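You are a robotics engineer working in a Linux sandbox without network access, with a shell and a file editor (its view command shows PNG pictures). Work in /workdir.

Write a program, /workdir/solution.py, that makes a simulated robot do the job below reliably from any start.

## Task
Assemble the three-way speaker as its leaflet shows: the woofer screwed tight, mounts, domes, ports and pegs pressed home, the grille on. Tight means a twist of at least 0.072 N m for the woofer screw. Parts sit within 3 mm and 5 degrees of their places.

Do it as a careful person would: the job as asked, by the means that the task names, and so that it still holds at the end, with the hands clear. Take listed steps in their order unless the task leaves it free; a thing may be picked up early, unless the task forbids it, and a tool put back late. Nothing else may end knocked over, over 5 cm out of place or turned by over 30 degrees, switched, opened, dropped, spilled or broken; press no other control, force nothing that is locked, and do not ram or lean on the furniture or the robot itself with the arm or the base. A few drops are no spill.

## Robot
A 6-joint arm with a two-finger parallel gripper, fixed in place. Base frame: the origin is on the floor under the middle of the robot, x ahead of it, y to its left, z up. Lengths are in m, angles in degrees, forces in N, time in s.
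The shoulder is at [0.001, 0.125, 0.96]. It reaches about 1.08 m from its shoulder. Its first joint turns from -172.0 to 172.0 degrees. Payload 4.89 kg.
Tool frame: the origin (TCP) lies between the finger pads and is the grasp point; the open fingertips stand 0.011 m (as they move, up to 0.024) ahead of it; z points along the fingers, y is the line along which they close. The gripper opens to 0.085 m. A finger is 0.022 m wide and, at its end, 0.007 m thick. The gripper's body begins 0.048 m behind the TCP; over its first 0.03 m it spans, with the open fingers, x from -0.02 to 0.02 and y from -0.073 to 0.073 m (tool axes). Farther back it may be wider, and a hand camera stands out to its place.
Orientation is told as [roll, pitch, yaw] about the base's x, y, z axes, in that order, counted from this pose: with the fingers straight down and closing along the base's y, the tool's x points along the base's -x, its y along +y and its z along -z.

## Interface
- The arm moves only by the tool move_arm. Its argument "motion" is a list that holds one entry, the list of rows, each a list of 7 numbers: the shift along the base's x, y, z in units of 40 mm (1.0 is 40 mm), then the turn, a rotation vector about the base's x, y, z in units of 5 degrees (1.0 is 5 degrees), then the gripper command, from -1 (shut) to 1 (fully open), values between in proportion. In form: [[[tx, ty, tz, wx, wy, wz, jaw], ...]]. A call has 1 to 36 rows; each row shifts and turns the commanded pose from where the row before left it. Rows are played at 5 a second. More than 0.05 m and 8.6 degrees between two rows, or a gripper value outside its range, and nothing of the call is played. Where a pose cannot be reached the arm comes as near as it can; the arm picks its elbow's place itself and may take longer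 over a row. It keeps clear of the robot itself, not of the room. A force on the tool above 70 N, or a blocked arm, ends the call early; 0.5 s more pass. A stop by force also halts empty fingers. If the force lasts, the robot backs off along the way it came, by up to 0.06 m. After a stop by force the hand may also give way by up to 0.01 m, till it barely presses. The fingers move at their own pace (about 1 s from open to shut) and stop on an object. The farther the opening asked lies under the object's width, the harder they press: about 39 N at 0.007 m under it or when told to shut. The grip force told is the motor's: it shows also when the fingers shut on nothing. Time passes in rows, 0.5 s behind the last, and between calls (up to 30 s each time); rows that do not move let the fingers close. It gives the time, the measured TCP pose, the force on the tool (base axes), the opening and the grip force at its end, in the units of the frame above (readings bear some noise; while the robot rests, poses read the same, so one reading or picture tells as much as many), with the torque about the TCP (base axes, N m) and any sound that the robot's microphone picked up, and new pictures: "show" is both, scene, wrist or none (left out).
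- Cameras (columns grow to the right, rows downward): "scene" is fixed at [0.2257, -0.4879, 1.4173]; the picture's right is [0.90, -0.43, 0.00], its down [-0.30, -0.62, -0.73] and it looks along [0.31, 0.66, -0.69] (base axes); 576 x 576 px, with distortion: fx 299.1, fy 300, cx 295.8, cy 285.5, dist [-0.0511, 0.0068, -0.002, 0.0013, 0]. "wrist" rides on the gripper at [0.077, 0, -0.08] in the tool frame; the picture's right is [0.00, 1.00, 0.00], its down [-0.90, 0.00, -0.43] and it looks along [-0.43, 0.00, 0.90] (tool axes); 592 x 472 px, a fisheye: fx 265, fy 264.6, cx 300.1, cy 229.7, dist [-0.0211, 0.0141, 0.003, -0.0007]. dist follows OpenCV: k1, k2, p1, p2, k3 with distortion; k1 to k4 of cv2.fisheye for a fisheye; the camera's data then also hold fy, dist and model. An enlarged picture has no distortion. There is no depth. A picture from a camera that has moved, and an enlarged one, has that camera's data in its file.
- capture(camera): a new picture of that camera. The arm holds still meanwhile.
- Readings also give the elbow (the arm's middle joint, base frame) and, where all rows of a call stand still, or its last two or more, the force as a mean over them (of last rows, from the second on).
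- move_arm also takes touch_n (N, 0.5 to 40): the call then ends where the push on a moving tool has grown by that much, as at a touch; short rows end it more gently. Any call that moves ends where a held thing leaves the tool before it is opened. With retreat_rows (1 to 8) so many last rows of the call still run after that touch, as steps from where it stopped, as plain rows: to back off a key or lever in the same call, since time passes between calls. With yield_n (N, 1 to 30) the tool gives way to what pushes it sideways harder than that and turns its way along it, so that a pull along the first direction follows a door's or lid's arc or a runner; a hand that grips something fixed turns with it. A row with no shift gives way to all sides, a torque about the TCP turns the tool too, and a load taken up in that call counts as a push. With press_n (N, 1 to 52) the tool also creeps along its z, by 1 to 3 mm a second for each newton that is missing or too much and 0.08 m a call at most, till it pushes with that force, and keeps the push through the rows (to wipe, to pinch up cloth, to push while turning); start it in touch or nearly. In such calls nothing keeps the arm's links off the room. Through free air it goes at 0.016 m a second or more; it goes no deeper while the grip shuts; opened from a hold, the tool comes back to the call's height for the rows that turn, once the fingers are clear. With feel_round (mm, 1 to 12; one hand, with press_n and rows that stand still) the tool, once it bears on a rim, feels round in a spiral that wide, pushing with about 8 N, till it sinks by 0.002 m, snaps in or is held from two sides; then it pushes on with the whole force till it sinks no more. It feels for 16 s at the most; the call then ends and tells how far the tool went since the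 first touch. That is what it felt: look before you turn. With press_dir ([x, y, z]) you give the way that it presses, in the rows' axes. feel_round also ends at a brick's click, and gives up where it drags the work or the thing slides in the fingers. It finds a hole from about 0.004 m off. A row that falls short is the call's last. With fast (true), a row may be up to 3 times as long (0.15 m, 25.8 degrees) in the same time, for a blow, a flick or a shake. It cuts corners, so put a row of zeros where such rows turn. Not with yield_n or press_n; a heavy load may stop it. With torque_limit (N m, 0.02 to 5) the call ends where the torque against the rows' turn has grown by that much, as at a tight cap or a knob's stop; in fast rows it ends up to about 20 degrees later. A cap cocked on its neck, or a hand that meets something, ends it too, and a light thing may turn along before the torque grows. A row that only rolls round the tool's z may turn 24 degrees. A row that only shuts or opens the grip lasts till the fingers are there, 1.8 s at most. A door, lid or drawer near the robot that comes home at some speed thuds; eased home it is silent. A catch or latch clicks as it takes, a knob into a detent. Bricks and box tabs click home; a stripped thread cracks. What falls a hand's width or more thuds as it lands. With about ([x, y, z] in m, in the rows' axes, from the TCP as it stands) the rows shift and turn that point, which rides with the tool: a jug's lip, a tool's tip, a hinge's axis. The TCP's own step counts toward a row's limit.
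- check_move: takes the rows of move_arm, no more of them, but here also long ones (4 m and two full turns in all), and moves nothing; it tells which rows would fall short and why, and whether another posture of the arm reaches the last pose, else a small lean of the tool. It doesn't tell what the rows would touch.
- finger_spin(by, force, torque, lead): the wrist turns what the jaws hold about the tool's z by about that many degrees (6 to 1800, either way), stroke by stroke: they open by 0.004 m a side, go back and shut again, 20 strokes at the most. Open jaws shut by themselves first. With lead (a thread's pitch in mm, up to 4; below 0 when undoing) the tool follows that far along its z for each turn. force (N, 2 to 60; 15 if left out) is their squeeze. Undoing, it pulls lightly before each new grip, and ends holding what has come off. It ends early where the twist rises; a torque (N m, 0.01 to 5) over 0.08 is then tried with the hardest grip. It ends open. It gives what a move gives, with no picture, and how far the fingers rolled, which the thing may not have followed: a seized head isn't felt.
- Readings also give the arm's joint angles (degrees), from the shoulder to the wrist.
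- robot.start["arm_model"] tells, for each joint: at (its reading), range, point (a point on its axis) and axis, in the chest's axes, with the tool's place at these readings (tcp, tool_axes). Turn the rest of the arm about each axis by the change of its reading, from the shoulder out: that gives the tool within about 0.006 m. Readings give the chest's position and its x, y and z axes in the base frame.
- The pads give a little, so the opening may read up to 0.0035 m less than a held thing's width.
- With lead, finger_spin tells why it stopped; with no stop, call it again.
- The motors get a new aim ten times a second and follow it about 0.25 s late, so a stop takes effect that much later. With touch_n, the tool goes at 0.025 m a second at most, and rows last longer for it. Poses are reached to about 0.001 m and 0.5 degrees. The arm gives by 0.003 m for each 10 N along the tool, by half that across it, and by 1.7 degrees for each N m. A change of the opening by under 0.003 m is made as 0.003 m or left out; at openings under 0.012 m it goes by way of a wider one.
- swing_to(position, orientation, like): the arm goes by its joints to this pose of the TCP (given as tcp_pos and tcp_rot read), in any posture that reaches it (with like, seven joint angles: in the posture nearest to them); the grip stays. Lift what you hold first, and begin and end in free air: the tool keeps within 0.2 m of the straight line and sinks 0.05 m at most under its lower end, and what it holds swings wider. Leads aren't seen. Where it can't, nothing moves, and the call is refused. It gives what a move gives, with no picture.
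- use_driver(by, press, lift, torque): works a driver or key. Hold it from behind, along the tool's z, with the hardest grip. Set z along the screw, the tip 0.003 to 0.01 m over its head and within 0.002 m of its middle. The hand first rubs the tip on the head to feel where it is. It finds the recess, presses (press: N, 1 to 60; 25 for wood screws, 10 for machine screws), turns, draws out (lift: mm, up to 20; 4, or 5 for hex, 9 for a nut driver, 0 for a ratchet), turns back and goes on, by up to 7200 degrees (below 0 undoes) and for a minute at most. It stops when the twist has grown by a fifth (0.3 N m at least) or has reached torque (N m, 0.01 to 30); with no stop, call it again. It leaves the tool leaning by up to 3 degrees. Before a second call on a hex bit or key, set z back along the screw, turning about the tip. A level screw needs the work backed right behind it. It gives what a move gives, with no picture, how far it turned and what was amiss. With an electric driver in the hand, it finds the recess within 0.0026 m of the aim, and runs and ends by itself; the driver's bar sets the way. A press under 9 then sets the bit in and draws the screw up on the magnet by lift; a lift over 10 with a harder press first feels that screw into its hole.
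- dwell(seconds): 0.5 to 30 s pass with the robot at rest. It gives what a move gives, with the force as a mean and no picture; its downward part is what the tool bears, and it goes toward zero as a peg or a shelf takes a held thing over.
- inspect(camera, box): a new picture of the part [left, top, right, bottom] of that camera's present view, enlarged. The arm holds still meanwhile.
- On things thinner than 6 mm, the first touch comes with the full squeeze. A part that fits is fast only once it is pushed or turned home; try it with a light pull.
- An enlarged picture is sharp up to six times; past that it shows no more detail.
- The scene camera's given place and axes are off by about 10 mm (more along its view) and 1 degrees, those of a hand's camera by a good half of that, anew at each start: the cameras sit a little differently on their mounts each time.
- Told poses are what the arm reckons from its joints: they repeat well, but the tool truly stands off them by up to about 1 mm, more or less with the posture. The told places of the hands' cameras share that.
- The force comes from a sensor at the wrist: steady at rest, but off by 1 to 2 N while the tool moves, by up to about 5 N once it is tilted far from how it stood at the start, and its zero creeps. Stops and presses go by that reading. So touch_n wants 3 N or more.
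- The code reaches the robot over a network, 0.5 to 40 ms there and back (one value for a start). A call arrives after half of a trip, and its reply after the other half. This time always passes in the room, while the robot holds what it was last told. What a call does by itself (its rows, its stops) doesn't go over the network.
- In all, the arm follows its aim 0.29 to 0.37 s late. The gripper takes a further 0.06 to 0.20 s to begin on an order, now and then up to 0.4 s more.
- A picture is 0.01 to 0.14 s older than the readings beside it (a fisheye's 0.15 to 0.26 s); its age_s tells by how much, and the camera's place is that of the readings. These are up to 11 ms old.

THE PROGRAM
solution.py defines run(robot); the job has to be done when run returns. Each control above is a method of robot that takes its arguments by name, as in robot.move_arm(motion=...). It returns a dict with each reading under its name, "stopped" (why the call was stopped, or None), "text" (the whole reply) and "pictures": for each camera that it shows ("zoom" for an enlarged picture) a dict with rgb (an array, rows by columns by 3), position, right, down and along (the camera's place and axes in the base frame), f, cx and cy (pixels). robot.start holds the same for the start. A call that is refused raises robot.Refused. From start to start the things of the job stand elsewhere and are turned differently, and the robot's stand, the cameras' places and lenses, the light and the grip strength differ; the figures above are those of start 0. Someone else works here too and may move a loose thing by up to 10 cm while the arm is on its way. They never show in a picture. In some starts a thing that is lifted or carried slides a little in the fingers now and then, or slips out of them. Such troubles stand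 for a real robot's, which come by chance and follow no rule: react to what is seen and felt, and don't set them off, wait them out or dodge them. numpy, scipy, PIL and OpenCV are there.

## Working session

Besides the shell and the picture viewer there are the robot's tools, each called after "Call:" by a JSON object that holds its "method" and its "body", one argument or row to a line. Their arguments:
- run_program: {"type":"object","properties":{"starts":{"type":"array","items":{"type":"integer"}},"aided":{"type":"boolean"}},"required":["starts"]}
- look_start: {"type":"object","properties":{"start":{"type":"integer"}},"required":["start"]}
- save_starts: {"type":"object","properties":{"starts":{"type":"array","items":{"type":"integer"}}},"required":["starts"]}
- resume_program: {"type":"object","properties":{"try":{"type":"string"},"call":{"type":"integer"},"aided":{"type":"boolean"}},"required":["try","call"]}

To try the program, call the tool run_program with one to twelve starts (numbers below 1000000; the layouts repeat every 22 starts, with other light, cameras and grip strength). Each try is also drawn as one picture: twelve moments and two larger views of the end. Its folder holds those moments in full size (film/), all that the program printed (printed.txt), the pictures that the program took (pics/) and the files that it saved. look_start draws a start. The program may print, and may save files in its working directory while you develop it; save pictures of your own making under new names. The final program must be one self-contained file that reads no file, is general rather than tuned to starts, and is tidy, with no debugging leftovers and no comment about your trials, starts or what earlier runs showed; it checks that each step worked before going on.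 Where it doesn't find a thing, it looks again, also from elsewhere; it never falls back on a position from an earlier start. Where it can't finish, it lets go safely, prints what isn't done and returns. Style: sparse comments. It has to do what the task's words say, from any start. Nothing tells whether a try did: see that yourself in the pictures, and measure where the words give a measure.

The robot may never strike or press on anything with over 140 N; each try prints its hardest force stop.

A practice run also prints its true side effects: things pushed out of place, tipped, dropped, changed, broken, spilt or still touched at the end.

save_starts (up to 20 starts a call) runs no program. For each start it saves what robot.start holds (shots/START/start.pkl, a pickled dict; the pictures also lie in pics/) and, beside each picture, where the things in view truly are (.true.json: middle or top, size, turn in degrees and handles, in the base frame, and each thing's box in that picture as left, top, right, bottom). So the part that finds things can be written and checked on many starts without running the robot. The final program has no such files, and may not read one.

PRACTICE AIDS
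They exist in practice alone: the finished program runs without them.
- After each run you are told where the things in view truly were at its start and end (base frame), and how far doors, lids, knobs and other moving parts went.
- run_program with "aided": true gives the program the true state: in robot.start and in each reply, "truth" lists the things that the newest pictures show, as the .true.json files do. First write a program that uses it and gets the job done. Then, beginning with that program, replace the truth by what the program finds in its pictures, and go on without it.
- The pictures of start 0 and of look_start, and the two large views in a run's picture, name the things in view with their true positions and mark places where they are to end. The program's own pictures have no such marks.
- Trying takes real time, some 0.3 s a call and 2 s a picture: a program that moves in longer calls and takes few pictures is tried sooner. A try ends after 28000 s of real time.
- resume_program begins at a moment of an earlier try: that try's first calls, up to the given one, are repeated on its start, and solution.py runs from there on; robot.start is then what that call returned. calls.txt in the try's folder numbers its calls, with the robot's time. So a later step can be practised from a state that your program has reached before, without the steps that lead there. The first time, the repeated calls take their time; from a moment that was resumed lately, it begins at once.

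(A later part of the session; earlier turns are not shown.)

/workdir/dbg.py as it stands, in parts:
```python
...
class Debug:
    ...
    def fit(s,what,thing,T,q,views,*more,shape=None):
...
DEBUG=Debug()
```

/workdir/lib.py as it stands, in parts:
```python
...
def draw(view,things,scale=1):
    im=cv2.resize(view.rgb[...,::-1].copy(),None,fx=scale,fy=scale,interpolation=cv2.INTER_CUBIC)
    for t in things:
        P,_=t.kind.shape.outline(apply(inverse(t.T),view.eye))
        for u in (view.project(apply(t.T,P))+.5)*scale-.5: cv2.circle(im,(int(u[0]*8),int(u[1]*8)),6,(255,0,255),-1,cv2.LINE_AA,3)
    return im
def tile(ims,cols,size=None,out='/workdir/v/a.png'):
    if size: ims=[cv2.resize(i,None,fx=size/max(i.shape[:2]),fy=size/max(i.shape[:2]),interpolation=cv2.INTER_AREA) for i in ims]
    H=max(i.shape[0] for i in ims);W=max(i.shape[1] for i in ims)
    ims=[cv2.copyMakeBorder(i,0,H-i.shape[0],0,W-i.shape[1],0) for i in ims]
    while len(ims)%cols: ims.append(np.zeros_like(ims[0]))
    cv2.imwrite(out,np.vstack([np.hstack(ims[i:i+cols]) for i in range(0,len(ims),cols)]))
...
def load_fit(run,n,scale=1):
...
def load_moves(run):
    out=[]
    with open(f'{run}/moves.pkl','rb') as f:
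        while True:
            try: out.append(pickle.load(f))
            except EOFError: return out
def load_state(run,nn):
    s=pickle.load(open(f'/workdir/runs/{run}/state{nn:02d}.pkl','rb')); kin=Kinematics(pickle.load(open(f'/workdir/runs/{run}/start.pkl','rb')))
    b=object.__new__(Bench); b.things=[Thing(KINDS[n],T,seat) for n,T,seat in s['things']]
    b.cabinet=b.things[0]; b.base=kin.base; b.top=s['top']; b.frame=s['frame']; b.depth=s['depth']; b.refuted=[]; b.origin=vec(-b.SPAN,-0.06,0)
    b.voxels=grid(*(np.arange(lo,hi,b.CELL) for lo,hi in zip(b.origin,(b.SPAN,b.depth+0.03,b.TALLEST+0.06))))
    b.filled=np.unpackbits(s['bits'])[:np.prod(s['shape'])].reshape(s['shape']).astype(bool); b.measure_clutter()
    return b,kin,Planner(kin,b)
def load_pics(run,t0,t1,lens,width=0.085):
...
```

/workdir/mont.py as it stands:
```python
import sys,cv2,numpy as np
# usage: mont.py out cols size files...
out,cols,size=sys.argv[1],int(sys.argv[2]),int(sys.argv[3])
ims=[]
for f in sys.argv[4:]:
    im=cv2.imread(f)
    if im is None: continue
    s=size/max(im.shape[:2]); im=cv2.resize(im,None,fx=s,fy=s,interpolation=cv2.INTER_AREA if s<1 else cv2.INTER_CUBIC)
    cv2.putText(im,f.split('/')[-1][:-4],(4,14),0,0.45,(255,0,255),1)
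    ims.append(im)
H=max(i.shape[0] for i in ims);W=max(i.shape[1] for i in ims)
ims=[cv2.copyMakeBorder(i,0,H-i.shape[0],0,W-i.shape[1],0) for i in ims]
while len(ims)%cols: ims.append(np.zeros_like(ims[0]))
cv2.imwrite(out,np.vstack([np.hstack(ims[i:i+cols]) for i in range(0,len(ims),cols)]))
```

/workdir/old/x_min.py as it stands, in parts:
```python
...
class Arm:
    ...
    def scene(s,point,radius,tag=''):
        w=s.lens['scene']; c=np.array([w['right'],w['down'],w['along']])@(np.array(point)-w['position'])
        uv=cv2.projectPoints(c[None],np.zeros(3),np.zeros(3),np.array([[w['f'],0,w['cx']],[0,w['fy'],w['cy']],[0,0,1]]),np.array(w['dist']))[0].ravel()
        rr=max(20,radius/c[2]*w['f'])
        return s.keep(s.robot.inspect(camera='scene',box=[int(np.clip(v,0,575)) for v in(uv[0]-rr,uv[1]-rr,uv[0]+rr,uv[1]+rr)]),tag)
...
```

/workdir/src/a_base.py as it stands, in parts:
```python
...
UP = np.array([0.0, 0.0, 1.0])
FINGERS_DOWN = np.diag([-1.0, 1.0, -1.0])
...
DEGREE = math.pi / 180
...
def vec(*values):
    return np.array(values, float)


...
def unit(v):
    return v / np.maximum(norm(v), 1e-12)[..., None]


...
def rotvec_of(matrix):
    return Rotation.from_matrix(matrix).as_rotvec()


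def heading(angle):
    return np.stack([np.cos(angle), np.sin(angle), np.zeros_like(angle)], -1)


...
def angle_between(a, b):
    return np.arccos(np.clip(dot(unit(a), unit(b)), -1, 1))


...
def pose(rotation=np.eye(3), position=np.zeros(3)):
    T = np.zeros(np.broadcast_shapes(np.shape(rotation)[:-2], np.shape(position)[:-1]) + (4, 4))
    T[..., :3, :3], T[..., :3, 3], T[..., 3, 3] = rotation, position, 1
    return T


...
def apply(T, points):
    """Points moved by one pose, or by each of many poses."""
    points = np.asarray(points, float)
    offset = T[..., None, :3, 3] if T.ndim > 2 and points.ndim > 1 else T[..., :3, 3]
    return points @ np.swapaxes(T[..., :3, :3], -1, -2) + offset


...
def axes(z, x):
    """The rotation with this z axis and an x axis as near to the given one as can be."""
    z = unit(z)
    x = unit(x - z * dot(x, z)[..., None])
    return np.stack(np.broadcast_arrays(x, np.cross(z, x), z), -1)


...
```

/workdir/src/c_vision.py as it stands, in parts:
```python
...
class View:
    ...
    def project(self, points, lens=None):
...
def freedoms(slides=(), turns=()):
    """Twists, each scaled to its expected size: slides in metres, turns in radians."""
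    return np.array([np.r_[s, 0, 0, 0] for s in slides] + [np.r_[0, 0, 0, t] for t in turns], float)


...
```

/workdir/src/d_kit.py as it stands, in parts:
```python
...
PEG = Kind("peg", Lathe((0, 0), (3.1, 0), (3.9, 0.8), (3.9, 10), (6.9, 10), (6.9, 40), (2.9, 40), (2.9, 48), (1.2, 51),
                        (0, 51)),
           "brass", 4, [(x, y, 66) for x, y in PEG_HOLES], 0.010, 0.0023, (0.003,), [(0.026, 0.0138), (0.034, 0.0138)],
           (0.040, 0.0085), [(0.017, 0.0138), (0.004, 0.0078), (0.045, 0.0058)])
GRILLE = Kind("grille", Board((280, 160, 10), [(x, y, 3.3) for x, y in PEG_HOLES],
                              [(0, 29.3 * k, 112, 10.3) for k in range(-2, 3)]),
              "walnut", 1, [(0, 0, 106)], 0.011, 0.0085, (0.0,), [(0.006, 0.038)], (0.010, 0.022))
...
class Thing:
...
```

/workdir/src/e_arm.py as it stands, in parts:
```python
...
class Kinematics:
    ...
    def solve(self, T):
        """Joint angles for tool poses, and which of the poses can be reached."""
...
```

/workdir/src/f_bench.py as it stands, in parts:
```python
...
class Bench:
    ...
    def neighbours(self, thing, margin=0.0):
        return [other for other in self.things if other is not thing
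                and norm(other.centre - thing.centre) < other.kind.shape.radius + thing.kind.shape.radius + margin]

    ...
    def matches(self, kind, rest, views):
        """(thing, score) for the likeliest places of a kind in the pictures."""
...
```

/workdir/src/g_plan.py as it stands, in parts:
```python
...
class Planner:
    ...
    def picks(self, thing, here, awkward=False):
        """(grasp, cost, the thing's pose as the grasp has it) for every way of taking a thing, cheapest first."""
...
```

Call:
{"method": "resume_program", "body": {
  "try": "031_start45",
  "call": 109
}}

```text
start 45: the program crashed; ended at 643 s after 176 calls; force stops 0; side effects: none; picture: runs/033_start45/film.png
truly, at the start (base frame, m): three-way cabinet middle [0.752, 0.474, 0.758], turned 137.0 degrees; square woofer middle [1.019, 0.371, 0.753], turned 147.0 degrees; slatted grille middle [0.511, 0.683, 0.725], turned -41.0 degrees; midrange mount middle [0.548, 0.387, 0.74], turned 99.0 degrees; dome midrange middle [0.946, 0.244, 0.739], turned -128.0 degrees; tweeter mount middle [0.663, 0.355, 0.735], turned -49.0 degrees; dome tweeter middle [0.875, 0.086, 0.734], turned -113.0 degrees; bass port middle [0.619, 0.242, 0.736], turned 142.0 degrees; bass port middle [0.848, 0.285, 0.736], turned 117.0 degrees; grille peg middle [0.516, 0.68, 0.737], turned -155.0 degrees; grille peg middle [0.584, 0.705, 0.737], turned -146.0 degrees; grille peg middle [0.615, 0.392, 0.727], turned -149.0 degrees; grille peg middle [0.651, 0.291, 0.727], turned 68.0 degrees; peg block middle [0.424, 0.537, 0.73], turned -45.0 degrees
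truly, at the end (base frame, m): three-way cabinet middle [0.752, 0.474, 0.758], turned 137.0 degrees; square woofer middle [0.797, 0.432, 0.785], turned 137.0 degrees; slatted grille middle [0.751, 0.474, 0.833], turned -43.0 degrees; woofer screw middle [0.745, 0.143, 0.723], turned -42.0 degrees; midrange mount middle [0.548, 0.387, 0.74], turned 99.0 degrees; dome midrange middle [0.946, 0.244, 0.739], turned -128.0 degrees; tweeter mount middle [0.663, 0.355, 0.735], turned -49.0 degrees; dome tweeter middle [0.875, 0.086, 0.734], turned -113.0 degrees; bass port middle [0.619, 0.242, 0.736], turned 142.0 degrees; bass port middle [0.848, 0.285, 0.736], turned 117.0 degrees; grille peg middle [0.614, 0.511, 0.812], turned -145.0 degrees; grille peg middle [0.704, 0.608, 0.812], turned -174.0 degrees; grille peg middle [0.8, 0.34, 0.816], turned 139.0 degrees; leaflet middle [0.895, 0.7, 0.853], turned -36.0 degrees; screw block middle [0.788, 0.166, 0.73], turned -45.0 degrees; peg block middle [0.424, 0.537, 0.73], turned -45.0 degrees
Traceback (most recent call last):
  File "solution.py", line 2076, in run
    if os.path.exists('/workdir/x1.py'): exec(open('/workdir/x1.py').read(),dict(globals(),job=job,arm=arm,bench=b,robot=robot)); return
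                                         ~~~~^^^^^^^^^^^^^^^^^^^^^^^^^^^^^^^^^^^^^^^^^^^^^^^^^^^^^^^^^^^^^^^^^^^^^^^^^^^^^^^^^^^
  File "<string>", line 13, in <module>
  File "solution.py", line 1950, in press
    raise Trouble(f"the {kind.name} does not go home")
<run_path>.Trouble: the grille does not go home
```

```bash
cd /workdir && grep "XX\|sight\|insert\|felt\|driven\|push" runs/033_start45/log.txt | cut -c1-220 | sed 's/  */ /g'
```

```text
 396.4 63 insert peg depth 3.712 of 7 off [ 0.22 -0.1 3.29] [-1.5, 0.0, 4.7]
 396.4 63 driven 3.712 [-1.5, 0.0, 4.7] None
 400.4 69 #7 sight peg q 0.88 d [0.84 1.01 4.09] rot [-2.7 2.38 0. ] rise 6.14 astray 0.06 tilt [ 0.07 -3.59]
 400.4 69 XX placed 0
 409.8 83 push False 0.0104 [0.9, -4.3, 34.7]
 411.9 87 #10 sight peg q 0.87 d [ 0.75 -0.14 -1.28] rot [ 0.59 1.54 -0. ] rise 4.89 astray 0.23 tilt [-1.45 -4.19]
 418.4 97 push True 0.0091 [-7.6, -4.1, 46.1]
 422.9 103 #13 sight peg q 0.82 d [-0.29 0.25 0.19] rot [-0.77 -0.95 0. ] rise 0.18 astray 0.59 tilt [-0.24 -4.12]
 426.4 107 #15 sight peg q 0.85 d [-0.09 -0.2 0.38] rot [ 0.37 0.24 -0. ] rise 0.55 astray 0.39 tilt [-0.67 -4. ]
 426.4 107 XX looked 0
 448.0 138 insert peg depth 5.026 of 7 off [-0.06 -0.04 1.97] [-0.3, -1.8, 6.1]
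 448.0 138 driven 5.026 [-0.3, -1.8, 6.1] None
 455.0 150 XX trouble the cabinet was not where it had been
 502.4 213 insert peg depth 3.773 of 7 off [-0.33 -0.03 3.23] [-0.7, -1.2, 5.0]
 504.1 217 driven 6.773 [-1.0, -2.1, 16.8] None
 508.0 223 #27 sight peg q 0.85 d [1.41 0.15 2.08] rot [-0.31 4.42 -0. ] rise 4.16 astray 0.12 tilt [-3.04 -3.22]
 508.0 223 XX placed 2
 517.4 235 push False 0.0108 [-0.7, -2.8, 34.7]
 519.5 240 #30 sight peg q 0.83 d [ 0.41 -0.17 -0.29] rot [ 0.12 0.47 -0. ] rise 3.88 astray 0.19 tilt [-3.47 -3.45]
 526.7 250 push False 0.0108 [-1.9, -4.9, 45.8]
 528.9 255 #33 sight peg q 0.81 d [-0.86 0.7 -0.82] rot [-1.72 -2.28 0. ] rise 3.02 astray 0.13 tilt [-0.64 -3.17]
 528.9 255 XX trouble the peg does not go home
 572.1 307 insert peg depth 3.269 of 7 off [-0.11 -0.1 3.73] [0.7, -0.1, 0.0]
 573.9 310 driven 6.169 [-0.2, -0.7, 14.8] None
 578.4 320 #40 sight peg q 0.82 d [1.58 0.78 2.09] rot [-2.01 3.98 -0. ] rise 4.17 astray 0.23 tilt [-1.57 -4.17]
 578.4 320 XX placed 3
 588.5 331 push True 0.0091 [-4.8, -2.2, 35.5]
 594.6 339 #43 sight peg q 0.9 d [-0.42 -0.46 1.01] rot [ 0.6 -1.22 -0. ] rise 0.97 astray 0.37 tilt [-1.08 -2.91]
 598.8 346 #45 sight peg q 0.82 d [ 0.03 -0.19 -0.26] rot [ 0.3 0.11 -0. ] rise 0.71 astray 0.42 tilt [-1.36 -2.76]
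 598.8 346 XX looked 3
 619.8 375 insert grille depth 2.656 of 11 off [-0.21 0.03 8.34] [0.3, 1.7, 0.3]
 631.0 408 felt 8.756 off [-0.51 1.23 2.24] 1.261
 633.4 412 #50 sight grille q 0.92 d [-0.41 0.6 0.32] rot [-0.81 0.22 0.16] rise 2.32 astray 0.76 tilt [ 0.38 -0.74]
 640.8 422 push False 0.0224 [-2.5, -1.0, 14.1]
 643.2 426 #53 sight grille q 0.89 d [ 0.2 0.15 -0.27] rot [-0.07 -0.17 0.27] rise 2.06 astray 0.84 tilt [ 0.56 -0.67]
```

```bash
cd /workdir && grep "plan peg direct True\|regauge peg\|sight peg\|insert peg\|driven\|touch_n': 26\|register.* q 0.[0-5]" runs/033_start45/log.txt | cut -c1-200 | sed 's/  */ /g'; for r in 031_start45 031_start24 031_start38; do echo $r; grep "regauge peg\|sight peg" runs/$r/log.txt | cut -c1-200 | sed 's/  */ /g' | head -12; done
```

```text
 376.0 33 plan peg direct True cost 1.48/2.01 grasp 0.50 w 14/25 lean 53>38 r 0.67>0.75 z 788.1
 393.1 57 #4 regauge peg q 0.81 d [-0.08 0.24 0.15] rot [ 2.26 -1.56 0.01]
 396.4 63 insert peg depth 3.712 of 7 off [ 0.22 -0.1 3.29] [-1.5, 0.0, 4.7]
 396.4 63 driven 3.712 [-1.5, 0.0, 4.7] None
 400.4 69 #7 sight peg q 0.88 d [0.84 1.01 4.09] rot [-2.7 2.38 0. ] rise 6.14 astray 0.06 tilt [ 0.07 -3.59]
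 411.9 87 #10 sight peg q 0.87 d [ 0.75 -0.14 -1.28] rot [ 0.59 1.54 -0. ] rise 4.89 astray 0.23 tilt [-1.45 -4.19]
 422.9 103 #13 sight peg q 0.82 d [-0.29 0.25 0.19] rot [-0.77 -0.95 0. ] rise 0.18 astray 0.59 tilt [-0.24 -4.12]
 426.4 107 #15 sight peg q 0.85 d [-0.09 -0.2 0.38] rot [ 0.37 0.24 -0. ] rise 0.55 astray 0.39 tilt [-0.67 -4. ]
 426.4 108 plan peg direct True cost 1.46/2.79 grasp 0.80 w 14/25 lean 23>68 r 0.68>0.81 z 788.3
 444.7 131 #17 regauge peg q 0.71 d [-0.34 0.1 -0.19] rot [-0.1 -0.35 -0. ]
 448.0 138 insert peg depth 5.026 of 7 off [-0.06 -0.04 1.97] [-0.3, -1.8, 6.1]
 448.0 138 driven 5.026 [-0.3, -1.8, 6.1] None
 450.9 145 #19 register cabinet q 0.42 d [ 0.04 0.13 -0.03] rot [0. 0. 0.01]
 450.9 145 #20 register cabinet q 0.42 d [ 0.08 0.21 -0.01] rot [ 0. 0. -0.03]
 479.6 179 plan peg direct True cost 1.48/1.97 grasp 0.50 w 14/25 lean 53>37 r 0.70>0.94 z 788.0
 483.4 183 plan peg direct True cost 1.38/1.87 grasp 0.50 w 14/25 lean 53>37 r 0.69>0.94 z 788.0
 499.1 204 #24 regauge peg q 0.82 d [0.23 0.2 0.5 ] rot [ 0.2 -2.62 0.01]
 502.4 213 insert peg depth 3.773 of 7 off [-0.33 -0.03 3.23] [-0.7, -1.2, 5.0]
 504.1 217 driven 6.773 [-1.0, -2.1, 16.8] None
 508.0 223 #27 sight peg q 0.85 d [1.41 0.15 2.08] rot [-0.31 4.42 -0. ] rise 4.16 astray 0.12 tilt [-3.04 -3.22]
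 519.5 240 #30 sight peg q 0.83 d [ 0.41 -0.17 -0.29] rot [ 0.12 0.47 -0. ] rise 3.88 astray 0.19 tilt [-3.47 -3.45]
 528.9 255 #33 sight peg q 0.81 d [-0.86 0.7 -0.82] rot [-1.72 -2.28 0. ] rise 3.02 astray 0.13 tilt [-0.64 -3.17]
 553.7 282 plan peg direct True cost 1.46/1.95 grasp 0.50 w 14/25 lean 53>38 r 0.67>0.89 z 788.3
 568.9 301 #37 regauge peg q 0.82 d [0.17 0.3 0.56] rot [ 1.29 -2.71 0.03]
 572.1 307 insert peg depth 3.269 of 7 off [-0.11 -0.1 3.73] [0.7, -0.1, 0.0]
 573.9 310 driven 6.169 [-0.2, -0.7, 14.8] None
 578.4 320 #40 sight peg q 0.82 d [1.58 0.78 2.09] rot [-2.01 3.98 -0. ] rise 4.17 astray 0.23 tilt [-1.57 -4.17]
 594.6 339 #43 sight peg q 0.9 d [-0.42 -0.46 1.01] rot [ 0.6 -1.22 -0. ] rise 0.97 astray 0.37 tilt [-1.08 -2.91]
 598.8 346 #45 sight peg q 0.82 d [ 0.03 -0.19 -0.26] rot [ 0.3 0.11 -0. ] rise 0.71 astray 0.42 tilt [-1.36 -2.76]
031_start45
1389.6 1458 #126 regauge peg q 0.81 d [-0.01 0.26 0.33] rot [ 2.59 -1.92 0.02]
1395.4 1466 #129 sight peg q 0.9 d [0.32 0.25 4.53] rot [-1.35 0.8 0. ] [-0.21 0.28 6.54]
1430.2 1491 #132 regauge peg q 0.83 d [0.16 0.15 0.18] rot [-0.38 -0.95 0. ]
1436.3 1499 #135 sight peg q 0.83 d [0.28 0.05 3.5 ] rot [-0.12 0.32 -0. ] [-0.1 -0.09 5.51]
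1488.8 1535 #139 regauge peg q 0.81 d [0.16 0.02 0.29] rot [-0.25 -2.66 -0.03]
1494.8 1547 #142 sight peg q 0.78 d [0.76 0.12 5.12] rot [ 0.76 -1.9 0. ] [-0.87 -1.43 7.14]
1506.1 1560 #145 sight peg q 0.81 d [ 0.45 -0.47 -1.75] rot [-0.1 4.46 0. ] [-0.1 -0.01 5.4 ]
1558.2 1613 #150 regauge peg q 0.82 d [0.15 0.15 0.34] rot [ 0.43 -2.88 -0.02]
1564.5 1629 #153 sight peg q 0.61 d [0.46 0.17 6.6 ] rot [-0.43 0.49 0. ] [-0.2 -0.15 8.6 ]
1577.5 1647 #156 sight peg q 0.59 d [ 0.6 -0.12 3.91] rot [-1.35 4.91 -0. ] [ 0.47 1.45 12.64]
1582.4 1653 #158 sight peg q 0.46 d [1.25 0.27 4.26] rot [-0.77 0.24 0. ] [-1.08 -0.88 12.87]
031_start24
1330.7 1440 #149 regauge peg q 0.83 d [ 0.31 0.55 -0.13] rot [-0.42 -1.85 0.01]
1337.1 1451 #152 sight peg q 0.26 d [-0.19 -0.37 7.07] rot [ 1.53 -0.38 -0. ] [0.21 0.23 9.08]
1342.3 1454 #154 sight peg q 0.59 d [0.67 0.96 5.28] rot [-3.57 -1.94 -0. ] [ 0.62 -1.53 7.34]
1355.4 1470 #157 sight peg q 0.13 d [0.56 0.3 0.95] rot [-0.4 3.02 -0.02] [ 0.17 -0.89 8.3 ]
1360.2 1474 #159 sight peg q 0.15 d [ 0.49 1.79 -3.85] rot [ 2.47 -0.35 0.01] [3.14 0.01 3.46]
1380.5 1487 #161 regauge peg q 0.81 d [ 0.2 0.4 -0.15] rot [-0.93 -0.89 -0.01]
1386.7 1493 #163 regauge peg q 0.84 d [0.03 0.04 0.02] rot [-0.23 0.05 0. ]
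1392.7 1500 #165 regauge peg q 0.86 d [-0.03 -0.01 -0.05] rot [-0.06 0.08 0. ]
1398.7 1507 #168 sight peg q 0.76 d [0.21 0.01 4.81] rot [-0.27 -0.39 0. ] [ 0.18 -0.35 6.82]
1475.6 1579 #174 regauge peg q 0.89 d [ 0.45 -0.2 0.19] rot [-1.78 1.06 -0.01]
1481.3 1588 #177 sight peg q 0.91 d [ 0.04 -0.47 4. ] rot [ 1.58 -0.53 -0. ] [ 0.36 -0.03 6.01]
1543.2 1657 #182 regauge peg q 0.79 d [ 0.17 0.28 -0.12] rot [-1.61 -1.73 -0.02]
031_start38
1108.4 1135 #99 regauge peg q 0.84 d [ 0.29 0.2 -0.1 ] rot [-0.19 -0.35 -0. ]
1114.2 1144 #102 sight peg q 0.9 d [0.05 0.11 4.55] rot [-0.08 -0.2 -0. ] [-0.15 0.05 6.55]
1149.0 1175 #106 regauge peg q 0.86 d [-0.35 0.21 -0.3 ] rot [1.41 0.67 0.01]
1155.3 1186 #109 sight peg q 0.84 d [-0.08 0.07 3.99] rot [-0.6 0.46 0. ] [ 0.34 -0.06 5.99]
1186.1 1213 #112 regauge peg q 0.81 d [-0.11 0.03 0.03] rot [0.18 0.13 0. ]
1192.5 1222 #115 sight peg q 0.9 d [0.03 0.14 2.62] rot [-1.11 0.65 0. ] [0.43 0.06 4.62]
```

```bash
cd /workdir && cat > t51.py <<'E'
from lib import *
ims=[]
for a in sys.argv[1:]:
    run,n=a.split(':'); d,b,t,views=load_fit('runs/'+run,int(n)); shape=t.kind.shape
    closing=d['tool'][:3,1]; ray=unit(t.centre-views[0].eye); across=unit(np.cross(closing,ray)); grip=apply(t.T,UP*t.kind.grips[0][0])
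    out=[]
    for slide,swing,dp in ((0.001,1e-5,0.15),(0.001,0.01,0.15),(0.001,0.04,0.15),(0.001,1e-5,1),(0.001,0.04,1)):
        tw=freedoms([across*slide,ray*slide*dp,closing*0.0004],[closing*swing,across*0.02,ray*0.02])
        T,q=fit(shape,t.T,views,tw,b.neighbours(t),grip); dd=(apply(T,grip*0+UP*t.kind.grips[0][0])-grip)*1000; r=rotvec_of(T[:3,:3]@t.T[:3,:3].T)/DEGREE
        out.append(f'q{q:.2f} a{dd@across:+.2f} r{dd@ray:+.2f} sw{r@closing:+.1f}')
        if swing==1e-5 and dp<1: 
            th=Thing(t.kind,T); im=draw(views[0],[th],2); c=views[0].project(th.centre)*2; ims.append(cv2.getRectSubPix(im,(360,800),tuple(map(float,c))))
    print(a,' | '.join(out))
tile(ims[:4],4)
E
python3 t51.py 033_start45:4 033_start45:24 031_start38:99 031_start24:149 031_start24:174 031_start45:132 031_start38:106
```

```text
033_start45:4 q0.67 a-0.63 r+0.03 sw+0.0 | q0.72 a-0.39 r+0.05 sw-0.4 | q0.81 a-0.17 r+0.05 sw-2.7 | q0.91 a-0.14 r+2.07 sw+0.0 | q0.89 a-0.13 r+1.44 sw-1.5
033_start45:24 q0.62 a-0.64 r+0.06 sw-0.0 | q0.71 a-0.55 r+0.07 sw-0.5 | q0.82 a-0.54 r+0.05 sw-2.6 | q0.89 a-0.54 r+1.89 sw-0.0 | q0.89 a-0.53 r+1.28 sw-1.4
031_start38:99 q0.87 a-0.35 r-0.01 sw+0.0 | q0.86 a-0.34 r-0.01 sw-0.1 | q0.84 a-0.36 r-0.01 sw-0.2 | q0.84 a-0.29 r-0.70 sw+0.0 | q0.84 a-0.31 r-0.68 sw-0.2
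031_start24:149 q0.73 a+0.19 r+0.01 sw-0.0 | q0.78 a+0.16 r+0.01 sw-0.4 | q0.83 a+0.13 r+0.00 sw-1.8 | q0.85 a+0.13 r+0.93 sw-0.0 | q0.81 a+0.12 r+0.46 sw-1.5
031_start24:174 q0.74 a-0.20 r+0.03 sw+0.0 | q0.79 a-0.21 r+0.03 sw-0.4 | q0.89 a-0.20 r+0.00 sw-2.0 | q0.84 a-0.22 r+1.01 sw+0.0 | q0.88 a-0.19 r+0.44 sw-1.6
031_start45:132 q0.80 a-0.31 r+0.02 sw+0.0 | q0.80 a-0.29 r+0.02 sw-0.2 | q0.83 a-0.19 r+0.01 sw-1.0 | q0.81 a-0.26 r+0.44 sw+0.0 | q0.83 a-0.19 r+0.07 sw-1.0
031_start38:106 q0.88 a+0.32 r+0.02 sw+0.0 | q0.86 a+0.32 r+0.01 sw-0.2 | q0.86 a+0.32 r+0.00 sw-0.5 | q0.86 a+0.32 r+0.22 sw+0.0 | q0.86 a+0.32 r-0.06 sw-0.6
```

View /workdir/v/a.png

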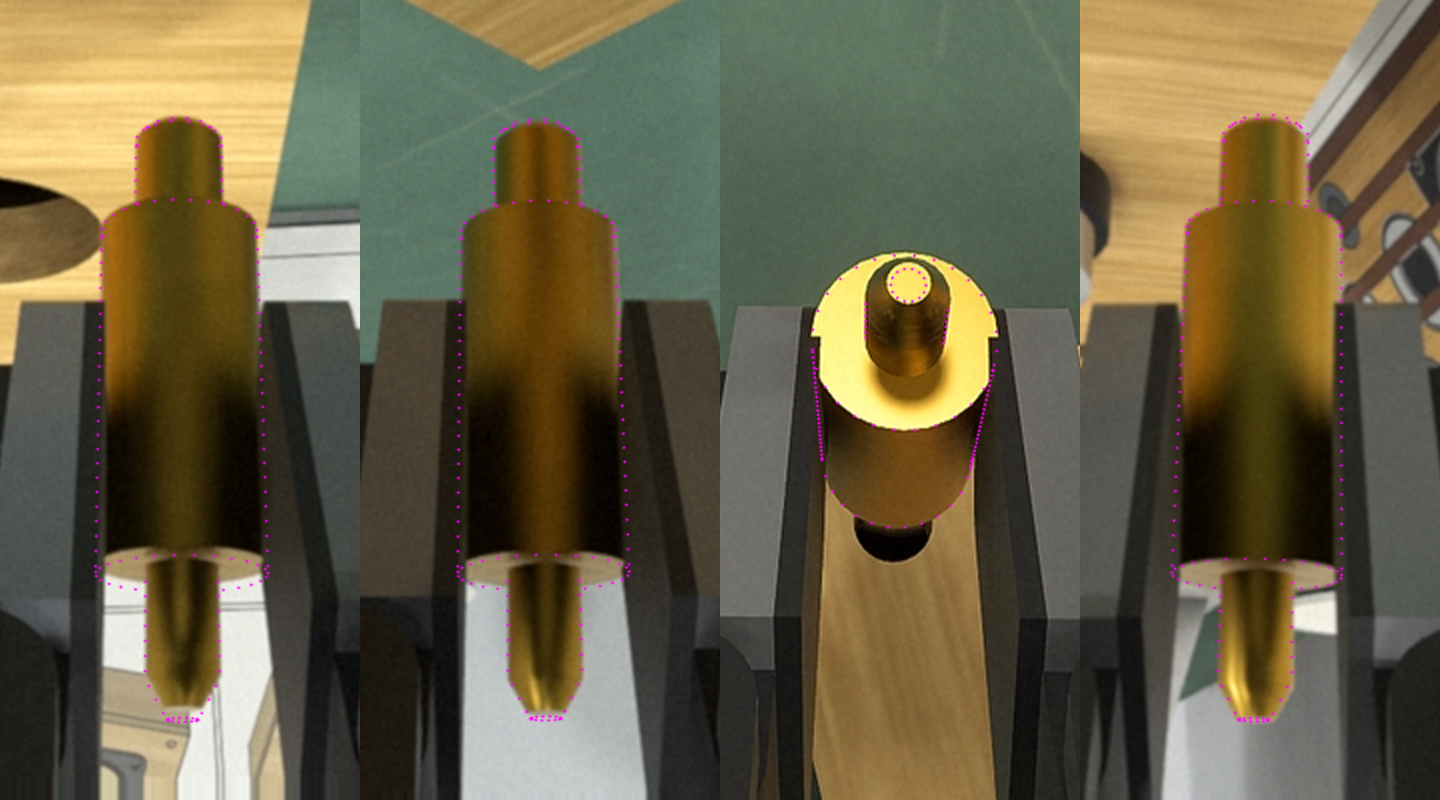

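```bash
cd /workdir && T=$(grep "===== peg 4" runs/031_start38/log.txt | awk '{print $1}'); awk -v a=$T '$1>=a' runs/031_start38/log.txt | cut -c1-190 | sed 's/  */ /g' | head -50; cat runs/*/log.txt 2>/dev/null | grep "register" | awk '{for(i=1;i<=NF;i++) if($i=="q") print int($(i+1)*20)/20}' | sort -n | uniq -c | tr '\n' ';'
```

```text
1206.5 1235 checkpoint 2
1206.5 1235 ===== peg 4 home
1211.2 1239 cand peg [ 838. -364. 755.] 0.57 0.45 0.7 0.73
1211.2 1240 plan peg direct True cost 0.07/0.17 grasp 0.00 w 14/25 lean 0>0 r 0.86>0.68 z 788.9
1217.3 1245 #117 examine peg q 0.09 d [-1.44 6.32 0. ] rot [ 0. 0. -0.]
1226.3 1254 cand peg [ 424. -730. 726.] 0.51 0.32 0.59 0.8
1226.3 1254 cand peg [ 652. -499. 726.] 0.48 0 0.42 0.73
1226.3 1254 cand peg [ 636. -516. 803.] 0.42 0.25 0.38 0.76
1226.3 1254 cand peg [ 449. -706. 800.] 0.4 0.64 0.62 0.91
1228.8 1256 move {} | | out of reach, approached as far as the arm can F [2.4, -1.2, -0.3] err [ 5.66 5.11 17.47]
1229.8 1256 move {} | | out of reach, approached as far as the arm can F [2.5, -0.5, -0.9] err [ 6.16 6.01 18.67]
1230.9 1257 move {} | | out of reach, approached as far as the arm can F [2.5, -0.9, -1.0] err [ 4.76 4.51 15.57]
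1231.7 1257 move {} | | out of reach, approached as far as the arm can F [2.0, -0.8, -1.1] err [ 4.86 4.61 15.47]
1232.6 1258 move {} | | out of reach, approached as far as the arm can F [2.1, -0.8, -1.2] err [ 4.86 4.61 15.47]
1233.5 1258 move {} | | out of reach, approached as far as the arm can F [2.4, -0.9, -1.0] err [ 4.86 4.61 15.47]
1234.3 1259 move {} | | out of reach, approached as far as the arm can F [2.2, -0.8, -1.0] err [ 4.86 4.61 15.47]
1235.2 1259 move {} | | out of reach, approached as far as the arm can F [2.3, -0.8, -0.5] err [ 4.86 4.61 15.47]
1236.0 1260 move {} | | out of reach, approached as far as the arm can F [2.1, -0.7, -0.9] err [ 4.86 4.61 15.47]
1236.9 1261 move {} | | out of reach, approached as far as the arm can F [1.9, -1.0, -1.0] err [ 4.86 4.61 15.47]
1237.8 1261 move {} | | out of reach, approached as far as the arm can F [2.2, -1.2, -0.8] err [ 4.86 4.61 15.47]
1238.6 1261 move {} | | out of reach, approached as far as the arm can F [2.4, -0.9, -1.0] err [ 4.86 4.61 15.47]
1239.5 1262 move {} | | out of reach, approached as far as the arm can F [2.0, -0.9, -0.8] err [ 4.86 4.61 15.47]
1240.3 1262 move {} | | out of reach, approached as far as the arm can F [2.4, -0.7, -1.0] err [ 4.86 4.61 15.47]
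1241.2 1263 move {} | | out of reach, approached as far as the arm can F [2.3, -0.6, -0.7] err [ 4.86 4.61 15.47]
1242.1 1263 move {} | | out of reach, approached as far as the arm can F [2.3, -1.1, -0.7] err [ 4.86 4.61 15.47]
1242.9 1264 move {} | | out of reach, approached as far as the arm can F [2.1, -0.8, -1.0] err [ 4.86 4.61 15.47]
1243.8 1264 move {} | | out of reach, approached as far as the arm can F [2.2, -0.8, -0.9] err [ 4.86 4.61 15.47]
1244.6 1264 move {} | | out of reach, approached as far as the arm can F [2.3, -1.0, -1.1] err [ 4.86 4.61 15.47]
1245.5 1265 move {} | | out of reach, approached as far as the arm can F [2.5, -0.9, -1.1] err [ 4.86 4.61 15.47]
      1 0.05;      2 0.15;      2 0.2;      3 0.25;      5 0.3;      7 0.35;      5 0.4;      3 0.45;      1 0.5;     13 0.55;     17 0.6;      8 0.65;     14 0.7;     32 0.75;     58 0.8;    111 0.85;    222 0.9;    175 0.95;     17 1;
```

```bash
cd /workdir && T=$(grep "===== screw 4" runs/031_start44/log.txt | head -1| awk '{print $1}'); awk -v a=$T '$1>=a' runs/031_start44/log.txt | grep -v "cand\|register\|touch_n" | cut -c1-170 | sed 's/  */ /g' | head -70
```

```text
 246.5 429 #24 sight screw q 0.89 d [-0.01 -0.1 0.42] rot [0.9 0.03 0. ] [0.03 0.05 4.92]
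 246.5 430 checkpoint 16
 246.5 430 ===== screw 4 set in
 246.5 433 plan screw direct False cost 2.25/5.99 grasp 1.55 w 21/32 lean 22>7 r 0.95>0.87 z 722.8
 253.8 437 #25 examine screw q 0.41 d [ 1.8 -1.26 0. ] rot [-0. -0. -5.78]
 259.7 441 grip screw width 0.0203 miss [-0.32 -0.09 0.6 ] left 0 air 0.5852
 264.0 445 move {} | stopped in row 12: the held thing left the tool | F [0.7, -0.3, 1.1] err [34.25 -8.92 3.36]
 270.2 452 plan screw direct False cost 0.83/5.15 grasp 0.55 w 9/20 lean 8>8 r 0.91>0.87 z 722.8
 278.3 458 #26 examine screw q 0.29 d [ 0.06 -0.35 0. ] rot [ -0. -0. -10.88]
 278.3 458 plan screw direct False cost 0.66/5.06 grasp 0.55 w 9/20 lean 8>8 r 0.91>0.87 z 722.8
 281.2 460 #27 examine screw q 0.33 d [-0.06 -0.07 0. ] rot [ 0. -0. -0.61]
 287.0 463 grip screw width 0 miss [ 0.32 -0.05 0.25] left 0 air 0.29
 289.6 465 plan screw direct False cost 0.65/5.05 grasp 0.55 w 9/20 lean 8>8 r 0.91>0.87 z 722.8
 292.1 467 #28 examine screw q 0 d [-0.02 0.08 -0. ] rot [-0. 0. -0.]
 296.7 473 plan screw direct False cost 0.32/4.84 grasp 0.25 w 9/20 lean 0>0 r 0.85>0.87 z 722.8
 303.2 476 #29 examine screw q 0.35 d [ 0.46 -0.02 -0. ] rot [ 0. 0. -1.84]
 308.9 478 grip screw width 0.0088 miss [-0.19 0.15 0.18] left 0 air 0.198
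 317.7 485 plan screw direct True cost 2.32/4.66 grasp 1.10 w 9/20 lean 52>30 r 0.87>0.86 z 794.1
 322.2 488 #30 examine screw q 0.34 d [ 0.41 0.74 -0. ] rot [-0. 0. 1.35]
 327.8 492 grip screw width 0.0088 miss [ 0.15 -0.43 0.03] left 0 air 1.544
 333.6 497 move {} | stopped in row 20: the held thing left the tool | thud F [0.0, -1.8, 0.7] err [ 25.28 -40.57 7.58]
 339.8 503 plan screw direct True cost 2.85/5.29 grasp 1.10 w 9/20 lean 52>30 r 0.87>0.86 z 794.1
 350.9 509 #31 examine screw q 0.36 d [ 1.44 -0.33 0. ] rot [ 0. -0. 3.13]
 356.9 513 grip screw width 0.0088 miss [-0.33 0.24 0.66] left 0 air 0.4981
 366.1 525 #32 regauge screw q 0.85 d [ 0.07 0.02 -0.64] rot [ 1.48 1.04 -0.02]
 369.2 528 insert screw left 0 of 5.5 off [ 0.06 0.12 -0.4 ] [0.4, -2.0, 1.8]
 372.0 532 #34 regauge screw q 0.86 d [0.01 0.03 0.01] rot [ 0.23 0.11 -0. ]
 375.1 536 insert screw left 0 of 5.5 off [-0.08 -0.2 0.52] [-0.8, -1.3, 1.0]
 377.9 541 #36 regauge screw q 0.85 d [-0.01 0. 0.05] rot [ 0.13 -0.12 0. ]
 381.1 543 insert screw left 0 of 5.5 off [-0.22 0.37 0.55] [-0.3, -1.3, 1.5]
 383.9 547 #38 regauge screw q 0.88 d [-0.05 0.07 -0.03] rot [ 0.72 0.51 -0.01]
 387.0 551 insert screw left 0 of 5.5 off [0.66 0.06 0.46] [0.1, -1.3, 1.3]
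 389.8 555 #40 regauge screw q 0.89 d [-0.18 0.06 0.05] rot [ 0.72 0.95 -0.01]
 392.9 559 insert screw left 0 of 5.5 off [-1.04 0.67 -0.03] [0.5, -2.5, 1.4]
 395.7 563 #42 regauge screw q 0.89 d [ 0.13 -0.06 -0.04] rot [-0.53 -0.75 0.01]
 398.8 567 insert screw left 5.284 of 5.5 off [ 0.81 -1.23 5.28] [0.1, -1.2, 1.7]
 414.5 581 plan screw direct True cost 2.21/4.55 grasp 1.10 w 9/20 lean 52>30 r 0.87>0.86 z 794.1
 417.0 583 #44 examine screw q 0.34 d [0.05 0.05 0. ] rot [-0. 0. -0.36]
 422.6 586 grip screw width 0.0088 miss [ 0.03 -0.09 0.22] left 0 air 1.544
 431.4 595 #45 regauge screw q 0.8 d [-0.71 0.65 1.16] rot [ 3.05 2.7 -0.03]
 434.5 597 insert screw left 0 of 5.5 off [ 0.08 -0.1 0.22] [0.6, -2.2, 0.6]
 437.3 601 #47 regauge screw q 0.87 d [-0.31 0.25 -0.05] rot [ 2.43 2.51 -0.01]
 440.4 604 insert screw left 0 of 5.5 off [-0.36 0.22 -0.04] [0.2, -0.9, 1.3]
 443.1 608 #49 regauge screw q 0.84 d [-0.01 0.16 -0.05] rot [ 0.83 0.89 -0. ]
```

```bash
cd /workdir && cat > t52.py <<'E'
from lib import *
import json
M=load_moves('runs/031_start38'); kin=Kinematics(pickle.load(open('runs/031_start38/start.pkl','rb')))
for m in M:
    if 1226<m['t']<1232: print(m['t'],np.round(m['q'],1),'goal',np.round(kin.solve(m['chain'][-1])[0]/DEGREE,1),kin.solve(m['chain'][-1])[1],m['chain'][-1][:3,3],len(m['chain']))
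tr=json.load(open(glob.glob('shots/16/pics/*scene.true.json')[0]))
for t in (tr if isinstance(tr,list) else tr['things']):
    if 'peg' in str(t.get('name')) or 'cabinet' in str(t.get('name')) or 'grille' in str(t.get('name')): print({k:v for k,v in t.items() if k in('name','middle','turn','turned')})
b,_,_=load_state('031_start38',19); print([(t.kind.name,t.centre) for t in b.things if t.kind in (PEG,GRILLE)])
E
python3 t52.py; grep "cand peg \[" runs/031_start38/log.txt | head -14 | cut -c14-; grep "plan peg\|examine peg" runs/031_start38/log.txt | cut -c1-130
```

```text
1226.3 [ -50.9   38.2    0.    66.1  109.7  119.9 -113.7] goal [ -51.    38.5   65.7  109.1  119.9 -113.6] True [ 0.5502 -0.5836  0.9962] 14
1228.8 [ -50.    54.2    0.    66.7  124.7  145.3 -111. ] goal [ -49.9   57.2   66.5  127.1  149.9 -110.7] True [ 0.512  -0.6529  0.8581] 9
1229.8 [ -49.9   54.3    0.    66.8  125.   146.  -111.5] goal [ -49.9   57.2   66.5  127.1  149.9 -110.7] True [ 0.512  -0.6529  0.8581] 7
1230.9 [ -50.    54.6    0.    66.6  124.8  146.  -110.7] goal [ -49.9   57.2   66.5  127.1  149.9 -110.7] True [ 0.512  -0.6529  0.8581] 7
1231.7 [ -50.    54.6    0.    66.6  124.8  146.1 -110.7] goal [ -49.9   57.2   66.5  127.1  149.9 -110.7] True [ 0.512  -0.6529  0.8581] 4
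{'name': 'three-way cabinet'}
{'name': 'slatted grille'}
{'name': 'grille peg'}
{'name': 'grille peg'}
{'name': 'grille peg'}
[('grille', array([ 0.8045, -0.4104,  0.7245])), ('peg', array([ 0.7324, -0.4961,  0.7357])), ('peg', array([ 0.4666, -0.2805,  0.7264])), ('peg', array([ 0.7362, -0.4003,  0.7352])), ('peg', array([ 0.8358, -0.365 ,  0.7345]))]
   cand peg [ 732. -496.  736.] 0.9 0.86 0.88 0.84
   cand peg [ 836. -365.  735.] 0.85 0.48 1 0.62
   cand peg [ 736. -400.  736.] 0.8 0.79 1 0.82
   cand peg [ 467. -280.  727.] 0.79 0.82 1 0.69
   cand peg [ 164. -799.  727.] 0.53 0.29 0.28 0.67
   cand peg [ 234. -888.  727.] 0.5 0.08 0.72 0
   cand peg [ 207. -761.  727.] 0.48 0.14 0.38 0.02
   cand peg [ 228. -784.  727.] 0.48 0.17 0.42 0.65
   cand peg [ 807. -378.  737.] 0.42 0.21 1 0.17
   cand peg [ 186. -839.  727.] 0.37 0.1 0.41 0
   cand peg [ 209. -866.  727.] 0.34 0.11 0.55 0
   cand peg [ 838. -364.  755.] 0.57 0.45 0.7 0.73
   cand peg [ 424. -730.  726.] 0.51 0.32 0.59 0.8
   cand peg [ 652. -499.  726.] 0.48 0 0.42 0.73
1087.0  1116    #96 examine peg q 0.38 d [-1.47  3.29 -3.46] rot [  65.34   34.68 -159.26]
1090.6  1120    #97 examine peg q 0.9 d [-0.5   0.55  0.9 ] rot [ 0.01  0.01 -0.25]
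1090.6  1121 plan peg direct True cost 1.97/2.86 grasp 0.80 w 14/25 lean 31>53 r 0.86>0.80 z 788.8
1095.7  1124    #98 examine peg q 0.75 d [ 0.55 -0.19 -0.6 ] rot [-0.14 -0.1  -0.16]
1131.5  1160    #104 examine peg q 0.94 d [0.03 0.51 0.29] rot [ 0.64 -0.08  0.2 ]
1131.5  1160 plan peg direct True cost 2.41/2.94 grasp 1.10 w 14/25 lean 46>38 r 0.80>0.77 z 788.7
1136.6  1164    #105 examine peg q 0.71 d [-0.04 -0.52  0.36] rot [-0.88  0.11 -0.3 ]
1167.1  1199 plan peg direct True cost 1.47/2.80 grasp 0.80 w 14/25 lean 23>68 r 0.52>0.64 z 788.7
1172.9  1203    #111 examine peg q 0.88 d [0.32 0.46 0.  ] rot [-0.  -0.   0.2]
1211.2  1240 plan peg direct True cost 0.07/0.17 grasp 0.00 w 14/25 lean 0>0 r 0.86>0.68 z 788.9
1217.3  1245    #117 examine peg q 0.09 d [-1.44  6.32  0.  ] rot [ 0.  0. -0.]
```

```bash
cd /workdir && R=runs/031_start38; python3 mont.py v/a.png 2 600 $R/f096.jpg $R/f117.jpg; python3 - <<'E'
import json,glob
for f in glob.glob('/workdir/shots/16/pics/*.true.json'):
    tr=json.load(open(f))
    for t in (tr if isinstance(tr,list) else tr['things']):
        if 'grille' in t['name']: print({k:v for k,v in t.items() if 'box' not in k})
E
```

```text
{'name': 'slatted grille', 'centre': [0.804, -0.41, 0.725], 'size': [0.28, 0.16, 0.01], 'yaw': -158.0, 'tilt': 0, 'foot_top_z': [0.72, 0.73]}
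{'name': 'grille peg', 'centre': [0.732, -0.496, 0.736], 'size': [0.014, 0.014, 0.051], 'yaw': 14.0, 'tilt': 84, 'foot_top_z': [0.725, 0.747]}
{'name': 'grille peg', 'centre': [0.736, -0.4, 0.736], 'size': [0.014, 0.014, 0.051], 'yaw': -163.0, 'tilt': 85, 'foot_top_z': [0.726, 0.747]}
{'name': 'grille peg', 'centre': [0.836, -0.363, 0.727], 'size': [0.014, 0.014, 0.051], 'yaw': 109.0, 'tilt': 90, 'foot_top_z': [0.719, 0.735]}
{'name': 'slatted grille', 'centre': [0.804, -0.41, 0.725], 'size': [0.28, 0.16, 0.01], 'yaw': -158.0, 'tilt': 0, 'foot_top_z': [0.72, 0.73]}
{'name': 'grille peg', 'centre': [0.732, -0.496, 0.736], 'size': [0.014, 0.014, 0.051], 'yaw': 14.0, 'tilt': 84, 'foot_top_z': [0.725, 0.747]}
{'name': 'grille peg', 'centre': [0.736, -0.4, 0.736], 'size': [0.014, 0.014, 0.051], 'yaw': -163.0, 'tilt': 85, 'foot_top_z': [0.726, 0.747]}
{'name': 'grille peg', 'centre': [0.836, -0.363, 0.727], 'size': [0.014, 0.014, 0.051], 'yaw': 109.0, 'tilt': 90, 'foot_top_z': [0.719, 0.735]}
```

View /workdir/v/a.png

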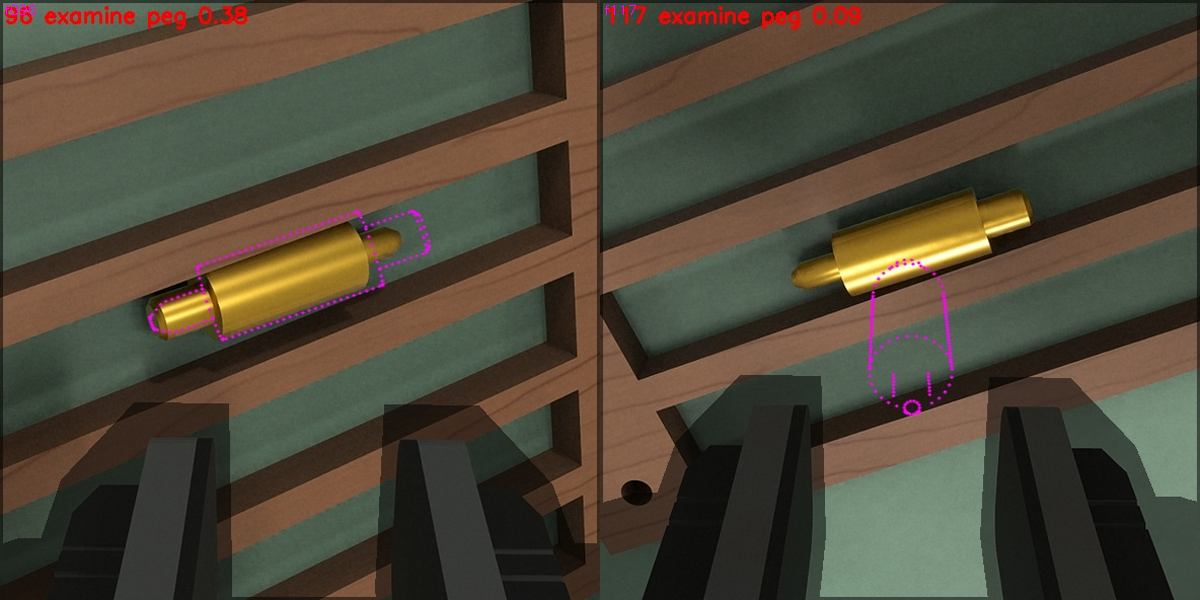

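```bash
cd /workdir && cat > t53.py <<'E'
from lib import *
d,b0,t,views=load_fit('runs/031_start38',96)
b,kin,P=load_state('031_start38',2)
V=load_pics('031_start38',1226,1227,views[0].lens)
print([(x.kind.name,x.centre) for x in b.things if x.kind is PEG])
DEBUG.detail=lambda *a:print(a)
found=list(b.matches(PEG,0,V)); print([(f[0].centre,f[1]) for f in found])
tile([draw(V[0],[f[0] for f in found],2)],1)
ax=heading(np.array(19*DEGREE)); 
for s in (1,-1):
    T=pose(axes(s*ax,-UP),vec(0.8358,-0.3635,b.top+0.0069)-s*ax*0.0255); th=Thing(PEG,T); b.things.append(th)
    here=pose(FINGERS_DOWN,vec(.6,-.3,1.0))
    print(len(P.picks(th,here)),[(round(c,2),g.width,round(angle_between((S@g.G)[:3,2],-UP)/DEGREE)) for g,c,S in P.picks(th,here,True)[:6]]); b.things.remove(th)
E
python3 t53.py
```

```text
[('peg', array([ 0.4526, -0.702 ,  0.8114])), ('peg', array([ 0.536 , -0.43  ,  0.8114])), ('peg', array([ 0.6297, -0.5229,  0.8114]))]
('peg', array([ 0.4235, -0.7296,  0.7264]), np.float32(0.51), np.float64(0.32), 0.59, 0.8)
('peg', array([ 0.6521, -0.4992,  0.7264]), np.float32(0.48), 0.0, 0.42, 0.73)
('peg', array([ 0.6356, -0.516 ,  0.8027]), np.float32(0.42), np.float64(0.25), np.float64(0.38), 0.76)
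('peg', array([ 0.4489, -0.7064,  0.8002]), np.float32(0.4), np.float64(0.64), 0.62, 0.91)
[(array([ 0.4489, -0.7064,  0.8002]), np.float64(1.0488369518733887))]
0 [(np.float64(3.4), 0.051, 30), (np.float64(3.4), 0.051, 30), (np.float64(3.4), 0.051, 30), (np.float64(3.4), 0.051, 30), (np.float64(3.4), 0.051, 30), (np.float64(3.4), 0.051, 30)]
0 [(np.float64(3.4), 0.051, 30), (np.float64(3.4), 0.051, 30), (np.float64(3.4), 0.051, 30), (np.float64(3.4), 0.051, 30), (np.float64(3.4), 0.051, 30), (np.float64(3.4), 0.051, 30)]
```

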